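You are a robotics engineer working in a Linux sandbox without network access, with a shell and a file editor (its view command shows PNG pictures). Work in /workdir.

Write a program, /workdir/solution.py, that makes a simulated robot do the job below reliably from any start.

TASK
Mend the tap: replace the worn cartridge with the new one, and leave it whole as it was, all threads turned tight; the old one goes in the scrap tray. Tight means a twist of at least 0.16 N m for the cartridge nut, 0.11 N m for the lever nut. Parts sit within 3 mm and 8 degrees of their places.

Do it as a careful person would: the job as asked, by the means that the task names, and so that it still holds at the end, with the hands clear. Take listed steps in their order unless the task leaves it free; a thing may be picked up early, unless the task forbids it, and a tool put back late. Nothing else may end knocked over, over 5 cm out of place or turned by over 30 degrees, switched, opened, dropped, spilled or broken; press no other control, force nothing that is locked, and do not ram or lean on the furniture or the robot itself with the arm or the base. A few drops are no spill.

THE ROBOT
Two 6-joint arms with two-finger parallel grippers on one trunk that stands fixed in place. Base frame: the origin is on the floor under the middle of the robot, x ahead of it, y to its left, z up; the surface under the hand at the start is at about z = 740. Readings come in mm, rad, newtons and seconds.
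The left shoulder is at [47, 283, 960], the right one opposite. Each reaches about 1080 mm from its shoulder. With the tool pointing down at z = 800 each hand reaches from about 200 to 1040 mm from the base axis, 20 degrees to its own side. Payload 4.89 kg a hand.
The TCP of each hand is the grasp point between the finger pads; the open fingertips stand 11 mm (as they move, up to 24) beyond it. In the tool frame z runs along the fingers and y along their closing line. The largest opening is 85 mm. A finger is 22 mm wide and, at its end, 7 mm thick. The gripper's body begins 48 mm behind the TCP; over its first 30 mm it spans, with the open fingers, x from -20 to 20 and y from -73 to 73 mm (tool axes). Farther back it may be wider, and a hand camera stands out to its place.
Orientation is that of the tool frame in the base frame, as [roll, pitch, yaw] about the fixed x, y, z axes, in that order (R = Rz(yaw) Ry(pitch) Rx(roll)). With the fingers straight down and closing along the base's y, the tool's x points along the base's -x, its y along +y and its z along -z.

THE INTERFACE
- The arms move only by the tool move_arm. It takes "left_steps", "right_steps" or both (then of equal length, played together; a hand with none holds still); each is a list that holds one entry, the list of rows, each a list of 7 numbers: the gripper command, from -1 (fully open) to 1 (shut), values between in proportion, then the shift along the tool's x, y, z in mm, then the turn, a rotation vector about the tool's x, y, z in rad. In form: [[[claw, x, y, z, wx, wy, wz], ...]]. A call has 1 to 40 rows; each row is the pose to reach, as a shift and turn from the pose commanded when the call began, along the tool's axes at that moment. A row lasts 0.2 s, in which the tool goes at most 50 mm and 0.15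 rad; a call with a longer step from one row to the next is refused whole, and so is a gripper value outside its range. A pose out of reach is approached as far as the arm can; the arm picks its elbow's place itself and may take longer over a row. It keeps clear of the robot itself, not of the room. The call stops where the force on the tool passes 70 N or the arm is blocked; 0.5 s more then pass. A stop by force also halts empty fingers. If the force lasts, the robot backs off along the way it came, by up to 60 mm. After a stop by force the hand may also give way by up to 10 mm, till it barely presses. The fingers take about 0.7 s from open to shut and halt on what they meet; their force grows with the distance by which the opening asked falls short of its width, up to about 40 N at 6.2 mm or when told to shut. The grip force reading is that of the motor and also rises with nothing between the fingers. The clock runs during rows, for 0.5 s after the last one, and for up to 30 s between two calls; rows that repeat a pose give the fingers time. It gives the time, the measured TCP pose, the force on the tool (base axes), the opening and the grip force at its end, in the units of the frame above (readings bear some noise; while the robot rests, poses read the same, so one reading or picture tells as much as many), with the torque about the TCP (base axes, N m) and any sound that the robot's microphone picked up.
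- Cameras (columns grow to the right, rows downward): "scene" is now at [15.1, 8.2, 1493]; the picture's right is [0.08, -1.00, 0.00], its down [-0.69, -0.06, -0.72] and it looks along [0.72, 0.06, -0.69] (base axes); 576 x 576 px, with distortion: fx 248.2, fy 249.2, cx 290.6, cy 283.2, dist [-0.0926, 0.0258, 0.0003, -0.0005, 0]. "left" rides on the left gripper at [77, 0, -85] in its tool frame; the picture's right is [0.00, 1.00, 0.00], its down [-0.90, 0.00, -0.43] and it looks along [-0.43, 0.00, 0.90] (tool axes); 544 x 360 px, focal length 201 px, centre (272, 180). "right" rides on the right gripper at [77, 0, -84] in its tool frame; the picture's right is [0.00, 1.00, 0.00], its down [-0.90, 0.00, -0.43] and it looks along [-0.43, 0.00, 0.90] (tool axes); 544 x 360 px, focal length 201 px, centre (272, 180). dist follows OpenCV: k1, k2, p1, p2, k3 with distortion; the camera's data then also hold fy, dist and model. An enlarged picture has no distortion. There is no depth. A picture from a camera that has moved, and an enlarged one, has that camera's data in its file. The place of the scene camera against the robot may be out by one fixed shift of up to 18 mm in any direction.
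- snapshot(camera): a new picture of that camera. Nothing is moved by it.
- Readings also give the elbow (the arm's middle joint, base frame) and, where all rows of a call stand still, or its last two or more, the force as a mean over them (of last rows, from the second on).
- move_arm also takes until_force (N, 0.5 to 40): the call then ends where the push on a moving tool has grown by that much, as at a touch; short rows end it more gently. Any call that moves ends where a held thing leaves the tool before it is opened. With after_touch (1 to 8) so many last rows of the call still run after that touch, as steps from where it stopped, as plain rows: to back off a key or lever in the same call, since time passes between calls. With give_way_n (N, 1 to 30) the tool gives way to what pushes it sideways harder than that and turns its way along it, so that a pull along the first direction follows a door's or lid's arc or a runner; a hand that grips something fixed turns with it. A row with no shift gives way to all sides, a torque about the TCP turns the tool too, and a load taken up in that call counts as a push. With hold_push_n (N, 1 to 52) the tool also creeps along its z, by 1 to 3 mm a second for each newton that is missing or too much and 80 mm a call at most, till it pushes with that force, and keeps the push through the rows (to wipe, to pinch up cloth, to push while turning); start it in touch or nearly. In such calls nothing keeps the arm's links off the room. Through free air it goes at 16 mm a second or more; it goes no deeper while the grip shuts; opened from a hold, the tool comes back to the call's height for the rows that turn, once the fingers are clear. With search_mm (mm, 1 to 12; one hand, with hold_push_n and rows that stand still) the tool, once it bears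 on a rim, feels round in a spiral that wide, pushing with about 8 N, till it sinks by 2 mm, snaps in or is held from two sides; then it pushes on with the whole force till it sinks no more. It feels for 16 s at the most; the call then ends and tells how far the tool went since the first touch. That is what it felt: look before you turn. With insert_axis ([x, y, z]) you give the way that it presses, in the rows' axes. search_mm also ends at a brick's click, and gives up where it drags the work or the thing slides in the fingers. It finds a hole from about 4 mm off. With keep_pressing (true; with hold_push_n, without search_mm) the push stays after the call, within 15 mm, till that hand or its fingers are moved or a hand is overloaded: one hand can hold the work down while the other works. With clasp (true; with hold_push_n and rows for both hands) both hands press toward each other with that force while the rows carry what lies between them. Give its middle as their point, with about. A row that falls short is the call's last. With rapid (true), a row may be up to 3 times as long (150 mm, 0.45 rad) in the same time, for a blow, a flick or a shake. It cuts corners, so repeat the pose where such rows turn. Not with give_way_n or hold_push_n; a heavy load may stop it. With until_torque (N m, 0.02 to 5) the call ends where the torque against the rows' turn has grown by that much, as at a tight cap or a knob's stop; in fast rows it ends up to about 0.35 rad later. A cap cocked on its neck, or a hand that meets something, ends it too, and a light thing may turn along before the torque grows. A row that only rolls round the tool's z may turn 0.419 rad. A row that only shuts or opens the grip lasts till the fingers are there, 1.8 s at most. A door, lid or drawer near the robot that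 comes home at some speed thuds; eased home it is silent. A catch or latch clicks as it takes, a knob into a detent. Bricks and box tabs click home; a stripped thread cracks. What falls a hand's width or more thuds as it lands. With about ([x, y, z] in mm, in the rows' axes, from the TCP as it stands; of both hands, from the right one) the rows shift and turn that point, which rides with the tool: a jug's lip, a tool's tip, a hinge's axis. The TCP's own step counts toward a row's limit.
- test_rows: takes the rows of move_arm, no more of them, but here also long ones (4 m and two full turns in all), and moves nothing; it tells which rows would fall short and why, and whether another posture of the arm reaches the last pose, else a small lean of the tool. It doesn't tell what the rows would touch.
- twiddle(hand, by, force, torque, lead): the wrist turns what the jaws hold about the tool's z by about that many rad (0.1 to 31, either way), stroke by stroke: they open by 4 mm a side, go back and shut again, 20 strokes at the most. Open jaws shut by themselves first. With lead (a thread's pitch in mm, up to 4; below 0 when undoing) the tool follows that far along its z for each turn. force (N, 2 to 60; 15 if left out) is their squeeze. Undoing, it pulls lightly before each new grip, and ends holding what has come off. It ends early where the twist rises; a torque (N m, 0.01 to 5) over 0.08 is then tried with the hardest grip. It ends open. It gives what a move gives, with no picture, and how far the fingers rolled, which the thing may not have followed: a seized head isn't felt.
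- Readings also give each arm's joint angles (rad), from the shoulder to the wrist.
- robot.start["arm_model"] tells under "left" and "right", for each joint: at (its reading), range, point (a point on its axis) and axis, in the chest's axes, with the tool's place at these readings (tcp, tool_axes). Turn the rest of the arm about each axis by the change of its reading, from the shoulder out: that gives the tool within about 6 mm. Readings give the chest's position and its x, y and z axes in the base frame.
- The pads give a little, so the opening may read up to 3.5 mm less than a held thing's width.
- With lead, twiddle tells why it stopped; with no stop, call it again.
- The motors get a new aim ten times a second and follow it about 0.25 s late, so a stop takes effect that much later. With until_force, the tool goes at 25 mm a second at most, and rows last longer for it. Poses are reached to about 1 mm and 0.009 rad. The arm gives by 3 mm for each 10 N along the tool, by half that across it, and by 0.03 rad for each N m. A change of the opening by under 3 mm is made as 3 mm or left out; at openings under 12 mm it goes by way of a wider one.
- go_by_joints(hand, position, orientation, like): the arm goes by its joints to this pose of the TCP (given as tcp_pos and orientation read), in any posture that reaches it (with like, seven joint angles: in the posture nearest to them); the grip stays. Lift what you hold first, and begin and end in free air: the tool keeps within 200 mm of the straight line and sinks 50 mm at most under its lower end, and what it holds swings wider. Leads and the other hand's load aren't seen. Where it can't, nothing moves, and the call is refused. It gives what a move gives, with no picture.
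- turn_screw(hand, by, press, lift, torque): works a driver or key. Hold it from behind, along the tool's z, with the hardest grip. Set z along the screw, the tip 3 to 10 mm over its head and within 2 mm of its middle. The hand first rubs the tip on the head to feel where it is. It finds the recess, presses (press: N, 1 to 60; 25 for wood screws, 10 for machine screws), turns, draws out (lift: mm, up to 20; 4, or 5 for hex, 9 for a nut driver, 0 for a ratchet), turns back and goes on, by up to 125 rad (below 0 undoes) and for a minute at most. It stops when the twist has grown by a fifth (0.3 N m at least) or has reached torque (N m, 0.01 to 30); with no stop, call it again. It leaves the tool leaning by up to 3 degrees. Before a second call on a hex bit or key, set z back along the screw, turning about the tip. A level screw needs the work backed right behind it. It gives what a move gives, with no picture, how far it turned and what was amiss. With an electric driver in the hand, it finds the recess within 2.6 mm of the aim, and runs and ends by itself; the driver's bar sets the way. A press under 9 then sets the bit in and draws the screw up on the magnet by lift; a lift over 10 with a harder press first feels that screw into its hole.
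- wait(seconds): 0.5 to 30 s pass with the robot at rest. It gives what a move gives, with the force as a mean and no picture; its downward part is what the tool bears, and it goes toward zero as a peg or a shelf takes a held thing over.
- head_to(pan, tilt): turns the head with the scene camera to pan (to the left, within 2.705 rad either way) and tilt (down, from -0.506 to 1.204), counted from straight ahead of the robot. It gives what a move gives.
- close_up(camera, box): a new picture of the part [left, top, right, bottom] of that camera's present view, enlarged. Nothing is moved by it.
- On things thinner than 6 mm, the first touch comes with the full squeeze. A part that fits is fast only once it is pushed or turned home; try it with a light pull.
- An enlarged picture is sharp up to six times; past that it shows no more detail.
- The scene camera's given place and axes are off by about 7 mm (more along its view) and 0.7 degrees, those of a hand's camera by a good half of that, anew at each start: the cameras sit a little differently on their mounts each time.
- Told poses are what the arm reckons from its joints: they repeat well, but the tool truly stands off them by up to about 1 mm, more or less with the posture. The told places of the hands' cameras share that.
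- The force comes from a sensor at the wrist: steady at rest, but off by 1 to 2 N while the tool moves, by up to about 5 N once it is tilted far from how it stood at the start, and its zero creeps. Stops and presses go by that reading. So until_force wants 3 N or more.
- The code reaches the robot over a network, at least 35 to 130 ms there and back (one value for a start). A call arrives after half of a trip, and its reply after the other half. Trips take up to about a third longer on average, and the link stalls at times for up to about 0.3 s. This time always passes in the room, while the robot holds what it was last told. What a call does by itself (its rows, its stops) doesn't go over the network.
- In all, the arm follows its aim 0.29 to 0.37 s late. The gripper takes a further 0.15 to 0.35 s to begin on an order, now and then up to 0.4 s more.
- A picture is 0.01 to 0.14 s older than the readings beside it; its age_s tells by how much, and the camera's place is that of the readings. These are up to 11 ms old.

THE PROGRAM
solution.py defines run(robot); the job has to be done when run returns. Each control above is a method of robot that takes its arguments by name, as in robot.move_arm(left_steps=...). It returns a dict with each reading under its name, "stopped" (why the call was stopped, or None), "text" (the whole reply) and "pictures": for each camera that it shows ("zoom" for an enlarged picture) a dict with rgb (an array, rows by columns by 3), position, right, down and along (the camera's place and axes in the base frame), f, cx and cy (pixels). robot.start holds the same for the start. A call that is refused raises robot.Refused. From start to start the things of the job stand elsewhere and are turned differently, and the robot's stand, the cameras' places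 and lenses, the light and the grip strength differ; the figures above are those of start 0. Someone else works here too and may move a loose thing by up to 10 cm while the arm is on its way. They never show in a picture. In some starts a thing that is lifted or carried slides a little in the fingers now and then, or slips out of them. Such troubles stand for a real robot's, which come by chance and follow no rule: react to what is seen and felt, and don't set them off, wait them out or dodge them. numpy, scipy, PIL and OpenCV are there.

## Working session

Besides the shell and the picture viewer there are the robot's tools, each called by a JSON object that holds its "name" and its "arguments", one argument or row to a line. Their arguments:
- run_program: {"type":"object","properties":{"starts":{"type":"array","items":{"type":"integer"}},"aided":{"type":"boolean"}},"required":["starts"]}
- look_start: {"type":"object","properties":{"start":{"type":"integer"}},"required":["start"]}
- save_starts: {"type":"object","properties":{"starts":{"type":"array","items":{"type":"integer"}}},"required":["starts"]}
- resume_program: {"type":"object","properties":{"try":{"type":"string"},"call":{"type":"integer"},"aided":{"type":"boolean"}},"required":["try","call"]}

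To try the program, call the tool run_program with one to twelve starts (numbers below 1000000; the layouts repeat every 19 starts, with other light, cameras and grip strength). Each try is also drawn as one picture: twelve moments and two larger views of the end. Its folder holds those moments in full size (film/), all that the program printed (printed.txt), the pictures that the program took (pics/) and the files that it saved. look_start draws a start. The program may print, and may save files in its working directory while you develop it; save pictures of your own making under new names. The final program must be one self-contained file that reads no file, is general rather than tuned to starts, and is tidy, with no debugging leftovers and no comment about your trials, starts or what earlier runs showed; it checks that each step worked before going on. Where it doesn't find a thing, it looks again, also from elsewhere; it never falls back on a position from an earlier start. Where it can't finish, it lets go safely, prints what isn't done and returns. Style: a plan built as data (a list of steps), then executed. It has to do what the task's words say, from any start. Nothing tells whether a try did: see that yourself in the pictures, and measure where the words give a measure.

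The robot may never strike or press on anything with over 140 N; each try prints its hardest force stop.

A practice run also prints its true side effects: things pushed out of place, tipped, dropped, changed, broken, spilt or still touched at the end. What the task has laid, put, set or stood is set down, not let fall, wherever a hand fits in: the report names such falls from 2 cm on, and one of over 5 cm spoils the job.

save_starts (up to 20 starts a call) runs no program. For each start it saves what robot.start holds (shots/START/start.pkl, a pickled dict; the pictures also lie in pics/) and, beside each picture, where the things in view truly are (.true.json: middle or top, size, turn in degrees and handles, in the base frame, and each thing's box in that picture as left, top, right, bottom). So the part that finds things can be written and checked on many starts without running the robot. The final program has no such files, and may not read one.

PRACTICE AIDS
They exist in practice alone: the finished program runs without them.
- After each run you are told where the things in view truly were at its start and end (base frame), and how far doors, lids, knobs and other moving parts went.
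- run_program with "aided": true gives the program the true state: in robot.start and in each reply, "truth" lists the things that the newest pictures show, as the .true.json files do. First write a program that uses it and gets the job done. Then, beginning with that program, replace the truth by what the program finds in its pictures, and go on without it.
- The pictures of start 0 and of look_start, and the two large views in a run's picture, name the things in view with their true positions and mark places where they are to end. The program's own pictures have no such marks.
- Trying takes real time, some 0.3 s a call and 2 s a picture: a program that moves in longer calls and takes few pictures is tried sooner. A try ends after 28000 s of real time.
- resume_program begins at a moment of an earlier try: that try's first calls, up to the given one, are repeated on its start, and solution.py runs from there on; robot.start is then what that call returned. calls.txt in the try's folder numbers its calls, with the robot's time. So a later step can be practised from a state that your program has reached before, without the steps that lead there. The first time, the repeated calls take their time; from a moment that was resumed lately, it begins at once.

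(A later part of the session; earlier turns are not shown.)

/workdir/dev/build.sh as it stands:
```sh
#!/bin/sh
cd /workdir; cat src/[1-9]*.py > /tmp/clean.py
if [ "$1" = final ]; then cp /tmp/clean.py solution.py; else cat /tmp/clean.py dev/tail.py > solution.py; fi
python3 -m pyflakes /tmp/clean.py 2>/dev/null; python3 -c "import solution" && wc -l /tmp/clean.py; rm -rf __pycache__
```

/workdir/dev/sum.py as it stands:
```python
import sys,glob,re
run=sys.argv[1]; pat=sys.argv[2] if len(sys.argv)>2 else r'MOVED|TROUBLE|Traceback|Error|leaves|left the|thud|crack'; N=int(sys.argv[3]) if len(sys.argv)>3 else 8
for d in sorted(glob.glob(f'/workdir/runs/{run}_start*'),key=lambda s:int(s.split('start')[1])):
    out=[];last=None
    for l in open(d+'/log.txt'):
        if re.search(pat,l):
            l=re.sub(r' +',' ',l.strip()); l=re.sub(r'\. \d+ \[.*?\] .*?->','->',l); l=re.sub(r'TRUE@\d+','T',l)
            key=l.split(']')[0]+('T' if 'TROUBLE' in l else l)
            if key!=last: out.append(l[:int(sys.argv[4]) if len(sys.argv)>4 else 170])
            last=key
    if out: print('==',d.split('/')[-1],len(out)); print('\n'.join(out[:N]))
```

```bash
cd /workdir; dev/build.sh; python3 dev/sum.py 026 'INJECT|TROUBLE (move|reach_round|grip|find |close_in|set_down)|stopped' 14 150 | sed -n '/start106/,/start107/p'
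```

```text
1439 /tmp/clean.py
== 026_start106 48
[ 27 41.8] -> [800.3, 149.1, 947.6] F [0.7, -0.7, 0.9] T 0.02 w 0.0 q -0.003 stopped in row 16 (left hand): the force on the tool changed by as much a
[ 93 148.0] INJECT lever nut [790.2 340.3 956.4]
[ 93 148.0] ! TROUBLE set_down (injected)
[ 139 206.8] -> [765.6, 337.2, 767.8] F [0.1, -0.1, 0.2] T 0.01 w 23.1 q 2.63 stopped in row 8 (left hand): the force on the tool changed by as much a
[ 150 226.8] -> [774.5, 331.7, 767.5] F [0.1, 0.0, 1.0] T 0.01 w 23.1 q 2.744 stopped in row 8 (left hand): the force on the tool changed by as much a
[ 161 247.2] -> [770.8, 334.0, 766.7] F [-0.1, 0.0, 1.8] T 0.01 w 23.1 q 2.745 stopped in row 8 (left hand): the force on the tool changed by as much 
[ 183 282.3] -> [789.8, 339.6, 765.7] F [-0.3, -0.4, 0.5] T 0.03 w 23.1 q -0.093 stopped in row 8 (left hand): the force on the tool changed by as muc
[ 199 313.6] -> [639.9, 29.0, 766.6] F [0.3, -0.2, 0.9] T 0.02 w 46.8 q 0.41 stopped in row 7 (left hand): the force on the tool changed by as much as
[ 212 341.0] INJECT dome cover [685.3 235.6 959.2]
[ 212 341.0] ! TROUBLE set_down (injected)
[ 233 373.1] -> [641.0, 269.7, 768.9] F [0.4, -0.9, 0.1] T 0.01 w 48.8 q -0.002 stopped in row 8 (left hand): the force on the tool changed by as much
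[ 244 393.3] -> [631.2, 270.8, 763.7] F [0.5, -0.9, 0.7] T 0.14 w 48.4 q 0.0 stopped in row 9 (left hand): the force on the tool changed by as much as
[ 255 414.6] -> [641.3, 270.2, 764.9] F [0.5, -1.0, 0.9] T 0.14 w 48.0 q 0.002 stopped in row 8 (left hand): the force on the tool changed by as much 
[ 276 445.4] -> [640.8, 269.6, 767.4] F [0.0, -0.4, 0.1] T 0.02 w 48.0 q 0.054 stopped in row 8 (left hand): the force on the tool changed by as much 
== 026_start107 11
```

{"name": "run_program", "arguments": {
  "starts": [110,111,112,113,114,115,116,117,118,119,120,121]
}}

```text
start 110: the program ran to its end; ended at 789 s after 424 calls; force stops 0; side effects: none; picture: runs/027_start110/film.png
truly, at the start (base frame, mm): new cartridge middle [563.0, 15.0, 778.0], turned -97.0 degrees; mixer lever middle [664.0, 100.0, 898.0], turned -90.0 degrees; dome cover middle [700.0, 100.0, 870.0], turned -90.0 degrees; lever nut middle [700.0, 100.0, 916.0], turned -90.0 degrees; scrap top [664.0, -148.0, 744.0], turned -108.0 degrees; scrap tray middle [664.0, -148.0, 754.0], turned -108.0 degrees
truly, at the end (base frame, mm): new cartridge middle [700.0, 99.0, 880.0], turned -91.0 degrees; mixer lever middle [664.0, 98.0, 898.0], turned -87.0 degrees; dome cover middle [700.0, 100.0, 870.0], turned -90.0 degrees; lever nut middle [700.0, 100.0, 916.0], turned 158.0 degrees; worn cartridge middle [663.0, -149.0, 782.0], turned -120.0 degrees; scrap top [664.0, -148.0, 744.0], turned -108.0 degrees
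The tap is mended.
t 788.6 calls 424

start 111: the program ran to its end; ended at 1128 s after 713 calls; force stops 1, the hardest at 70 N; side effects: none; picture: runs/027_start111/film.png
truly, at the start (base frame, mm): new cartridge middle [601.0, 42.0, 778.0], turned -52.0 degrees; mixer lever middle [714.0, 200.0, 898.0], turned -90.0 degrees; dome cover middle [750.0, 200.0, 870.0], turned -90.0 degrees; lever nut middle [750.0, 200.0, 916.0], turned -90.0 degrees; scrap top [760.0, -80.0, 744.0], turned -90.0 degrees
truly, at the end (base frame, mm): new cartridge middle [750.0, 200.0, 880.0], turned -95.0 degrees; mixer lever middle [715.0, 206.0, 898.0], turned -101.0 degrees; dome cover middle [750.0, 200.0, 870.0], turned -90.0 degrees; lever nut middle [750.0, 200.0, 916.0], turned -105.0 degrees; worn cartridge middle [760.0, -80.0, 782.0], turned -120.0 degrees; scrap top [760.0, -80.0, 744.0], turned -90.0 degrees
screw the cartridge nut tight: the cartridge nut slipped out of the fingers
screw the cartridge nut tight: the cartridge nut is no longer where it was seen
check the lever: the lever does not point the way it did
check the lever: the lever does not point the way it did
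check the lever: the lever does not point the way it did
check the lever: the lever does not point the way it did
check the lever: the lever does not point the way it did
check the lever: the lever does not point the way it did
Not done: check the lever
t 1128.4 calls 713

start 112: the program ran to its end; ended at 785 s after 414 calls; force stops 0; side effects: none; picture: runs/027_start112/film.png
truly, at the start (base frame, mm): new cartridge middle [535.0, 75.0, 778.0], turned -135.0 degrees; mixer lever middle [714.0, 100.0, 898.0], turned -90.0 degrees; dome cover middle [750.0, 100.0, 870.0], turned -90.0 degrees; lever nut middle [750.0, 100.0, 916.0], turned -90.0 degrees; scrap top [760.0, -180.0, 744.0], turned -90.0 degrees
truly, at the end (base frame, mm): new cartridge middle [750.0, 100.0, 880.0], turned 180.0 degrees; mixer lever middle [715.0, 100.0, 898.0], turned -90.0 degrees; dome cover middle [750.0, 100.0, 870.0], turned -90.0 degrees; lever nut middle [750.0, 100.0, 916.0], turned 160.0 degrees; worn cartridge middle [760.0, -180.0, 782.0], turned -120.0 degrees; scrap top [760.0, -180.0, 744.0], turned -90.0 degrees
The tap is mended.
t 785.0 calls 414

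start 113: the program ran to its end; ended at 760 s after 415 calls; force stops 0; side effects: none; picture: runs/027_start113/film.png
truly, at the start (base frame, mm): new cartridge middle [626.0, -90.0, 778.0], turned 85.0 degrees; mixer lever middle [664.0, 100.0, 898.0], turned -90.0 degrees; dome cover middle [700.0, 100.0, 870.0], turned -90.0 degrees; lever nut middle [700.0, 100.0, 916.0], turned -90.0 degrees; scrap top [710.0, -180.0, 744.0], turned -90.0 degrees; scrap tray middle [710.0, -180.0, 754.0], turned -90.0 degrees
truly, at the end (base frame, mm): new cartridge middle [700.0, 100.0, 880.0], turned 89.0 degrees; mixer lever middle [665.0, 100.0, 898.0], turned -90.0 degrees; dome cover middle [700.0, 100.0, 870.0], turned -90.0 degrees; lever nut middle [700.0, 100.0, 916.0], turned 162.0 degrees; worn cartridge middle [711.0, -180.0, 782.0], turned -120.0 degrees; scrap top [710.0, -180.0, 744.0], turned -90.0 degrees
The tap is mended.
t 760.2 calls 415

start 114: the program ran to its end; ended at 834 s after 444 calls; force stops 0; side effects: none; picture: runs/027_start114/film.png
truly, at the start (base frame, mm): new cartridge middle [614.0, 80.0, 778.0], turned 179.0 degrees; mixer lever middle [714.0, 150.0, 898.0], turned -90.0 degrees; dome cover middle [750.0, 150.0, 870.0], turned -90.0 degrees; lever nut middle [750.0, 150.0, 916.0], turned -90.0 degrees; scrap top [760.0, -130.0, 744.0], turned -90.0 degrees
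truly, at the end (base frame, mm): new cartridge middle [750.0, 150.0, 880.0], turned 179.0 degrees; mixer lever middle [715.0, 150.0, 898.0], turned -91.0 degrees; dome cover middle [750.0, 150.0, 870.0], turned -90.0 degrees; lever nut middle [750.0, 150.0, 916.0], turned 166.0 degrees; worn cartridge middle [760.0, -131.0, 782.0], turned -120.0 degrees; scrap top [760.0, -130.0, 744.0], turned -90.0 degrees
screw the cartridge nut tight: the cartridge nut is no longer where it was seen
The tap is mended.
t 834.3 calls 444

start 115: the program ran to its end; ended at 784 s after 430 calls; force stops 0; side effects: none; picture: runs/027_start115/film.png
truly, at the start (base frame, mm): new cartridge middle [923.0, 191.0, 778.0], turned 88.0 degrees; mixer lever middle [764.0, 250.0, 898.0], turned -90.0 degrees; dome cover middle [800.0, 250.0, 870.0], turned -90.0 degrees; lever nut middle [800.0, 250.0, 916.0], turned -90.0 degrees; scrap top [810.0, -30.0, 744.0], turned -90.0 degrees
truly, at the end (base frame, mm): new cartridge middle [800.0, 250.0, 880.0], turned 90.0 degrees; mixer lever middle [765.0, 250.0, 898.0], turned -90.0 degrees; dome cover middle [800.0, 250.0, 870.0], turned -90.0 degrees; lever nut middle [800.0, 250.0, 916.0], turned 172.0 degrees; worn cartridge middle [811.0, -32.0, 782.0], turned -105.0 degrees; scrap top [810.0, -30.0, 744.0], turned -90.0 degrees
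The tap is mended.
t 783.6 calls 430

start 116: the program ran to its end; ended at 783 s after 774 calls; force stops 0; side effects: mx ring on the floor; picture: runs/027_start116/film.png
truly, at the start (base frame, mm): new cartridge middle [516.0, 96.0, 778.0], turned 103.0 degrees; mixer lever middle [614.0, 50.0, 898.0], turned -90.0 degrees; dome cover middle [650.0, 50.0, 870.0], turned -90.0 degrees; lever nut middle [650.0, 50.0, 916.0], turned -90.0 degrees; scrap top [569.0, -122.0, 744.0], turned 136.0 degrees; scrap tray middle [569.0, -122.0, 754.0], turned 136.0 degrees
truly, at the end (base frame, mm): new cartridge middle [516.0, 96.0, 778.0], turned 103.0 degrees; mixer lever middle [494.0, 220.0, 751.0], turned -90.0 degrees; dome cover middle [431.0, -30.0, 754.0], turned -91.0 degrees; lever nut middle [640.0, 241.0, 747.0], turned 44.0 degrees; worn cartridge middle [650.0, 50.0, 880.0], turned -90.0 degrees; scrap top [569.0, -122.0, 744.0], turned 136.0 degrees
unscrew the cartridge nut: the hand was stopped on its way
unscrew the cartridge nut: the cartridge nut was not found
unscrew the cartridge nut: the cartridge nut was not found
unscrew the cartridge nut: the cartridge nut was not found
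unscrew the cartridge nut: the cartridge nut was not found
unscrew the cartridge nut: the cartridge nut was not found
Not done: unscrew the cartridge nut; put the worn cartridge in the scrap tray; push in the new cartridge; screw the cartridge nut tight; press on the dome cover; put on the lever; screw the lever nut tight; check the lever
t 782.5 calls 774

start 117: the program ran to its end; ended at 842 s after 444 calls; force stops 0; side effects: none; picture: runs/027_start117/film.png
truly, at the start (base frame, mm): new cartridge middle [808.0, 1.0, 778.0], turned -121.0 degrees; mixer lever middle [664.0, 50.0, 898.0], turned -90.0 degrees; dome cover middle [700.0, 50.0, 870.0], turned -90.0 degrees; lever nut middle [700.0, 50.0, 916.0], turned -90.0 degrees; scrap top [710.0, -230.0, 744.0], turned -90.0 degrees; scrap tray middle [710.0, -230.0, 754.0], turned -90.0 degrees
truly, at the end (base frame, mm): new cartridge middle [700.0, 50.0, 880.0], turned -91.0 degrees; mixer lever middle [665.0, 50.0, 898.0], turned -91.0 degrees; dome cover middle [700.0, 50.0, 870.0], turned -90.0 degrees; lever nut middle [700.0, 50.0, 916.0], turned -168.0 degrees; worn cartridge middle [707.0, -228.0, 782.0], turned -120.0 degrees; scrap top [710.0, -230.0, 744.0], turned -90.0 degrees
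The tap is mended.
t 841.7 calls 444

start 118: the program ran to its end; ended at 1163 s after 693 calls; force stops 0; side effects: none; picture: runs/027_start118/film.png
truly, at the start (base frame, mm): new cartridge middle [668.0, 55.0, 778.0], turned 171.0 degrees; mixer lever middle [814.0, 200.0, 898.0], turned -90.0 degrees; dome cover middle [850.0, 200.0, 870.0], turned -90.0 degrees; lever nut middle [850.0, 200.0, 916.0], turned -90.0 degrees; scrap top [834.0, -3.0, 744.0], turned -170.0 degrees
truly, at the end (base frame, mm): new cartridge middle [850.0, 200.0, 880.0], turned 174.0 degrees; mixer lever middle [815.0, 207.0, 898.0], turned -102.0 degrees; dome cover middle [850.0, 200.0, 870.0], turned -90.0 degrees; lever nut middle [850.0, 200.0, 916.0], turned -109.0 degrees; worn cartridge middle [832.0, -4.0, 782.0], turned -105.0 degrees; scrap top [834.0, -3.0, 744.0], turned -170.0 degrees
check the lever: the lever does not point the way it did
check the lever: the lever does not point the way it did
check the lever: the lever does not point the way it did
check the lever: the lever does not point the way it did
check the lever: the lever does not point the way it did
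check the lever: the lever does not point the way it did
Not done: check the lever
t 1162.8 calls 693

start 119: the program ran to its end; ended at 1138 s after 637 calls; force stops 0; side effects: none; picture: runs/027_start119/film.png
truly, at the start (base frame, mm): new cartridge middle [523.0, -99.0, 778.0], turned -71.0 degrees; mixer lever middle [664.0, 50.0, 898.0], turned -90.0 degrees; dome cover middle [700.0, 50.0, 870.0], turned -90.0 degrees; lever nut middle [700.0, 50.0, 916.0], turned -90.0 degrees; scrap top [710.0, -230.0, 744.0], turned -90.0 degrees; scrap tray middle [710.0, -230.0, 754.0], turned -90.0 degrees
truly, at the end (base frame, mm): new cartridge middle [700.0, 50.0, 880.0], turned -93.0 degrees; mixer lever middle [665.0, 55.0, 898.0], turned -99.0 degrees; dome cover middle [700.0, 50.0, 870.0], turned -90.0 degrees; lever nut middle [700.0, 50.0, 916.0], turned -122.0 degrees; worn cartridge middle [708.0, -232.0, 782.0], turned -120.0 degrees; scrap top [710.0, -230.0, 744.0], turned -90.0 degrees
check the lever: the lever does not point the way it did
check the lever: the lever does not point the way it did
check the lever: the lever does not point the way it did
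check the lever: the lever does not point the way it did
check the lever: the lever does not point the way it did
check the lever: the lever does not point the way it did
Not done: check the lever
t 1138.2 calls 637

start 120: the program ran to its end; ended at 793 s after 426 calls; force stops 0; side effects: none; picture: runs/027_start120/film.png
truly, at the start (base frame, mm): new cartridge middle [577.0, -135.0, 778.0], turned -43.0 degrees; mixer lever middle [664.0, 50.0, 898.0], turned -90.0 degrees; dome cover middle [700.0, 50.0, 870.0], turned -90.0 degrees; lever nut middle [700.0, 50.0, 916.0], turned -90.0 degrees; scrap top [744.0, -117.0, 744.0], turned -170.0 degrees
truly, at the end (base frame, mm): new cartridge middle [700.0, 50.0, 880.0], turned -93.0 degrees; mixer lever middle [665.0, 50.0, 898.0], turned -92.0 degrees; dome cover middle [700.0, 50.0, 870.0], turned -90.0 degrees; lever nut middle [700.0, 50.0, 916.0], turned -170.0 degrees; worn cartridge middle [745.0, -115.0, 782.0], turned -119.0 degrees; scrap top [744.0, -117.0, 744.0], turned -170.0 degrees
The tap is mended.
t 793.1 calls 426

start 121: the program ran to its end; ended at 792 s after 438 calls; force stops 0; side effects: none; picture: runs/027_start121/film.png
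truly, at the start (base frame, mm): new cartridge middle [817.0, -22.0, 778.0], turned 78.0 degrees; mixer lever middle [714.0, 150.0, 898.0], turned -90.0 degrees; dome cover middle [750.0, 150.0, 870.0], turned -90.0 degrees; lever nut middle [750.0, 150.0, 916.0], turned -90.0 degrees; scrap top [651.0, -95.0, 744.0], turned -73.0 degrees; scrap tray middle [651.0, -95.0, 754.0], turned -73.0 degrees
truly, at the end (base frame, mm): new cartridge middle [750.0, 150.0, 880.0], turned 88.0 degrees; mixer lever middle [715.0, 148.0, 898.0], turned -88.0 degrees; dome cover middle [750.0, 150.0, 870.0], turned -90.0 degrees; lever nut middle [750.0, 150.0, 916.0], turned 166.0 degrees; worn cartridge middle [653.0, -97.0, 782.0], turned -120.0 degrees; scrap top [651.0, -95.0, 744.0], turned -73.0 degrees
The tap is mended.
t 791.7 calls 438
```

```bash
cd /workdir; python3 dev/sum.py 027 'TROUBLE (move|reach_round|grip|close_in|set_down|lift|lower)|MOVED|thud|left the|HELD.*tilt [1-9]' 8 190
```

```text
== 027_start110 1
[ 316 584.3] -> [700.8, 99.4, 925.6] F [-0.5, -0.1, 0.7] T 0.0 w 22.8 q 0.255 stopped in row 3 (left hand): the held thing left the tool; the commanded pose is now the measured one
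== 027_start111 4
[ 239 409.8] -> [650.2, 429.8, 783.9] F [-0.2, 0.4, -0.8] T 0.01 w 28.8 q -0.248 stopped in row 4 (left hand): the held thing left the tool; the commanded pose is now the measured one
[ 239 409.8] ! TROUBLE lift the cartridge nut slipped out of the fingers
[ 250 423.1] ! TROUBLE close_in the cartridge nut is no longer where it was seen
[ 336 595.2] -> [750.4, 200.3, 924.7] F [-0.3, 0.4, -1.1] T 0.0 w 23.6 q 0.136 stopped in row 3 (left hand): the held thing left the tool; the commanded pose is now the measured one
== 027_start112 1
[ 313 588.4] -> [750.5, 99.2, 925.8] F [-0.3, -0.5, 0.1] T -0.01 w 25.2 q 0.264 stopped in row 3 (left hand): the held thing left the tool; the commanded pose is now the measured one
== 027_start113 1
[ 315 568.5] -> [700.8, 99.2, 907.4] F [-0.1, -0.4, 1.2] T 0.0 w 23.9 q 0.262 stopped in row 12 (left hand): the held thing left the tool; the commanded pose is now the measured one
== 027_start114 2
[ 233 416.1] ! TROUBLE close_in the cartridge nut is no longer where it was seen
[ 343 632.7] -> [749.5, 148.7, 926.1] F [-0.4, -0.6, 0.6] T 0.0 w 20.4 q 0.201 stopped in row 3 (left hand): the held thing left the tool; the commanded pose is now the measured one
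== 027_start115 1
[ 312 571.1] -> [800.0, 250.0, 923.6] F [-0.7, -0.6, 0.4] T -0.03 w 23.9 q 0.049 stopped in row 3 (left hand): the held thing left the tool; the commanded pose is now the measured one
== 027_start116 3
[ 163 304.4] -> [410.3, 110.0, 939.5] F [0.2, -0.1, 0.3] T 0.0 w 30.1 q 2.538 stopped in row 10 (left hand): the held thing left the tool; the commanded pose is now the measured one ['heard:
[ 164 306.0] -> [410.2, 110.0, 969.8] F [-0.1, -0.1, -0.1] T -0.01 w 0.0 q 2.538 ['heard: thud']
[ 164 306.0] ! TROUBLE set_down the hand was stopped on its way
== 027_start117 1
[ 338 630.6] -> [700.3, 50.2, 908.2] F [0.8, -0.1, 0.4] T -0.02 w 20.0 q 0.342 stopped in row 14 (left hand): the held thing left the tool; the commanded pose is now the measured one
== 027_start118 1
[ 308 584.2] -> [849.7, 199.5, 923.7] F [-0.2, 0.4, -0.5] T 0.0 w 24.5 q 0.108 stopped in row 3 (left hand): the held thing left the tool; the commanded pose is now the measured one
== 027_start119 1
[ 311 606.8] -> [700.0, 49.8, 926.9] F [-0.2, -0.1, -0.1] T -0.02 w 24.0 q 0.354 stopped in row 3 (left hand): the held thing left the tool; the commanded pose is now the measured one
== 027_start120 1
[ 317 582.6] -> [698.7, 49.1, 926.5] F [-1.1, 0.1, 0.7] T 0.0 w 24.1 q 0.305 stopped in row 3 (left hand): the held thing left the tool; the commanded pose is now the measured one
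== 027_start121 1
[ 332 595.1] -> [751.3, 149.3, 923.0] F [0.8, -0.4, -0.8] T -0.02 w 24.1 q 0.176 stopped in row 3 (left hand): the held thing left the tool; the commanded pose is now the measured one
```

```bash
cd /workdir; for s in 111 118 119 110; do echo == $s; grep -n '> fit \|> screw_on\|> tighten\|> check_\|> lay_aside' runs/027_start$s/log.txt | sed -E 's/ +/ /g' | cut -c1-70 | awk '/fit  ?(new|cartr|dome|lever)/{f=1} f' | head -40 | tr '\n' ';' | cut -c1-1500; echo; done
```

```text
== 111
265:[ 188 330.8] > fit new cartridge;319:[ 220 381.9] > check_seat new cartridge 5;327:[ 225 389.9] > fit cartridge nut;364:[ 242 414.2] > fit cartridge nut;384:[ 250 423.1] > fit cartridge nut;423:[ 270 457.1] > screw_on cartridge nut;444:[ 284 511.2] > tighten cartridge nut;460:[ 296 526.1] > check_seat cartridge nut 5;468:[ 301 535.2] > fit dome cover;510:[ 323 572.7] > check_seat dome cover 47;526:[ 336 595.2] > fit lever;575:[ 363 635.8] > check_seat lever 5;583:[ 368 644.2] > fit lever nut;622:[ 388 675.3] > screw_on lever nut;649:[ 406 743.2] > tighten lever nut;720:[ 472 816.7] > tighten lever nut;745:[ 492 839.8] > tighten lever nut;770:[ 512 862.7] > tighten lever nut;795:[ 532 886.2] > tighten lever nut;820:[ 552 909.0] > tighten lever nut;891:[ 618 980.9] > tighten lever nut;938:[ 661 1028.1] > check_seat lever nut 5;946:[ 666 1036.5] > check_lever ;957:[ 674 1051.5] > check_lever ;967:[ 681 1065.5] > check_lever ;977:[ 688 1079.5] > check_lever ;987:[ 695 1093.6] > check_lever ;997:[ 702 1107.6] > check_lever ;

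== 118
265:[ 189 344.0] > fit new cartridge;319:[ 221 397.9] > check_seat new cartridge 5;327:[ 226 406.4] > fit cartridge nut;366:[ 246 444.4] > screw_on cartridge nut;387:[ 260 500.6] > tighten cartridge nut;399:[ 268 512.2] > check_seat cartridge nut 5;407:[ 273 521.8] > fit dome cover;449:[ 295 561.5] > check_seat dome cover 47;465:[ 308 584.2] > fit lever;541:[ 362 661.1] > check_seat lever 5;549:[ 367 669.9] > fit lever nut;588:[ 387 702.4] > screw_on lever nut;615:[ 405 771.8] > tighten lever nut;686:[ 471 853.2] > tighten lever nut;711:[ 491 879.7] > tighten lever nut;736:[ 511 904.4] > tighten lever nut;761:[ 531 929.0] > tighten lever nut;786:[ 551 953.6] > tighten lever nut;857:[ 617 1030.1] > tighten lever nut;885:[ 641 1058.8] > check_seat lever nut 5;893:[ 646 1067.5] > check_lever ;904:[ 654 1083.7] > check_lever ;914:[ 661 1098.2] > check_lever ;924:[ 668 1112.6] > check_lever ;934:[ 675 1127.0] > check_lever ;944:[ 682 1141.3] > check_lever ;

== 119
265:[ 191 356.3] > fit new cartridge;319:[ 223 411.2] > check_seat new cartridge 5;327:[ 228 420.1] > fit cartridge nut;366:[ 248 459.1] > screw_on cartridge nut;387:[ 262 518.1] > tighten cartridge nut;400:[ 271 531.3] > check_seat cartridge nut 5;408:[ 276 541.0] > fit dome cover;450:[ 298 581.7] > check_seat dome cover 47;466:[ 311 606.8] > fit lever;518:[ 341 654.9] > check_seat lever 5;526:[ 346 663.9] > fit lever nut;565:[ 366 697.4] > screw_on lever nut;592:[ 384 770.5] > tighten lever nut;617:[ 404 798.4] > tighten lever nut;688:[ 470 882.4] > tighten lever nut;713:[ 490 911.8] > tighten lever nut;784:[ 556 994.2] > tighten lever nut;817:[ 585 1030.8] > check_seat lever nut 5;825:[ 590 1039.9] > check_lever ;836:[ 598 1056.2] > check_lever ;846:[ 605 1071.0] > check_lever ;856:[ 612 1085.9] > check_lever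 ;866:[ 619 1100.8] > check_lever ;876:[ 626 1115.8] > check_lever ;

== 110
265:[ 191 340.0] > fit new cartridge;317:[ 221 389.6] > check_seat new cartridge 5;325:[ 226 398.4] > fit cartridge nut;364:[ 246 435.7] > screw_on cartridge nut;385:[ 260 492.9] > tighten cartridge nut;405:[ 276 512.5] > check_seat cartridge nut 5;413:[ 281 522.0] > fit dome cover;455:[ 303 561.4] > check_seat dome cover 47;471:[ 316 584.3] > fit lever;523:[ 346 630.5] > check_seat lever 5;531:[ 351 639.0] > fit lever nut;570:[ 371 671.3] > screw_on lever nut;597:[ 389 742.1] > tighten lever nut;624:[ 412 769.5] > check_seat lever nut 5;632:[ 417 778.3] > check_lever ;
```

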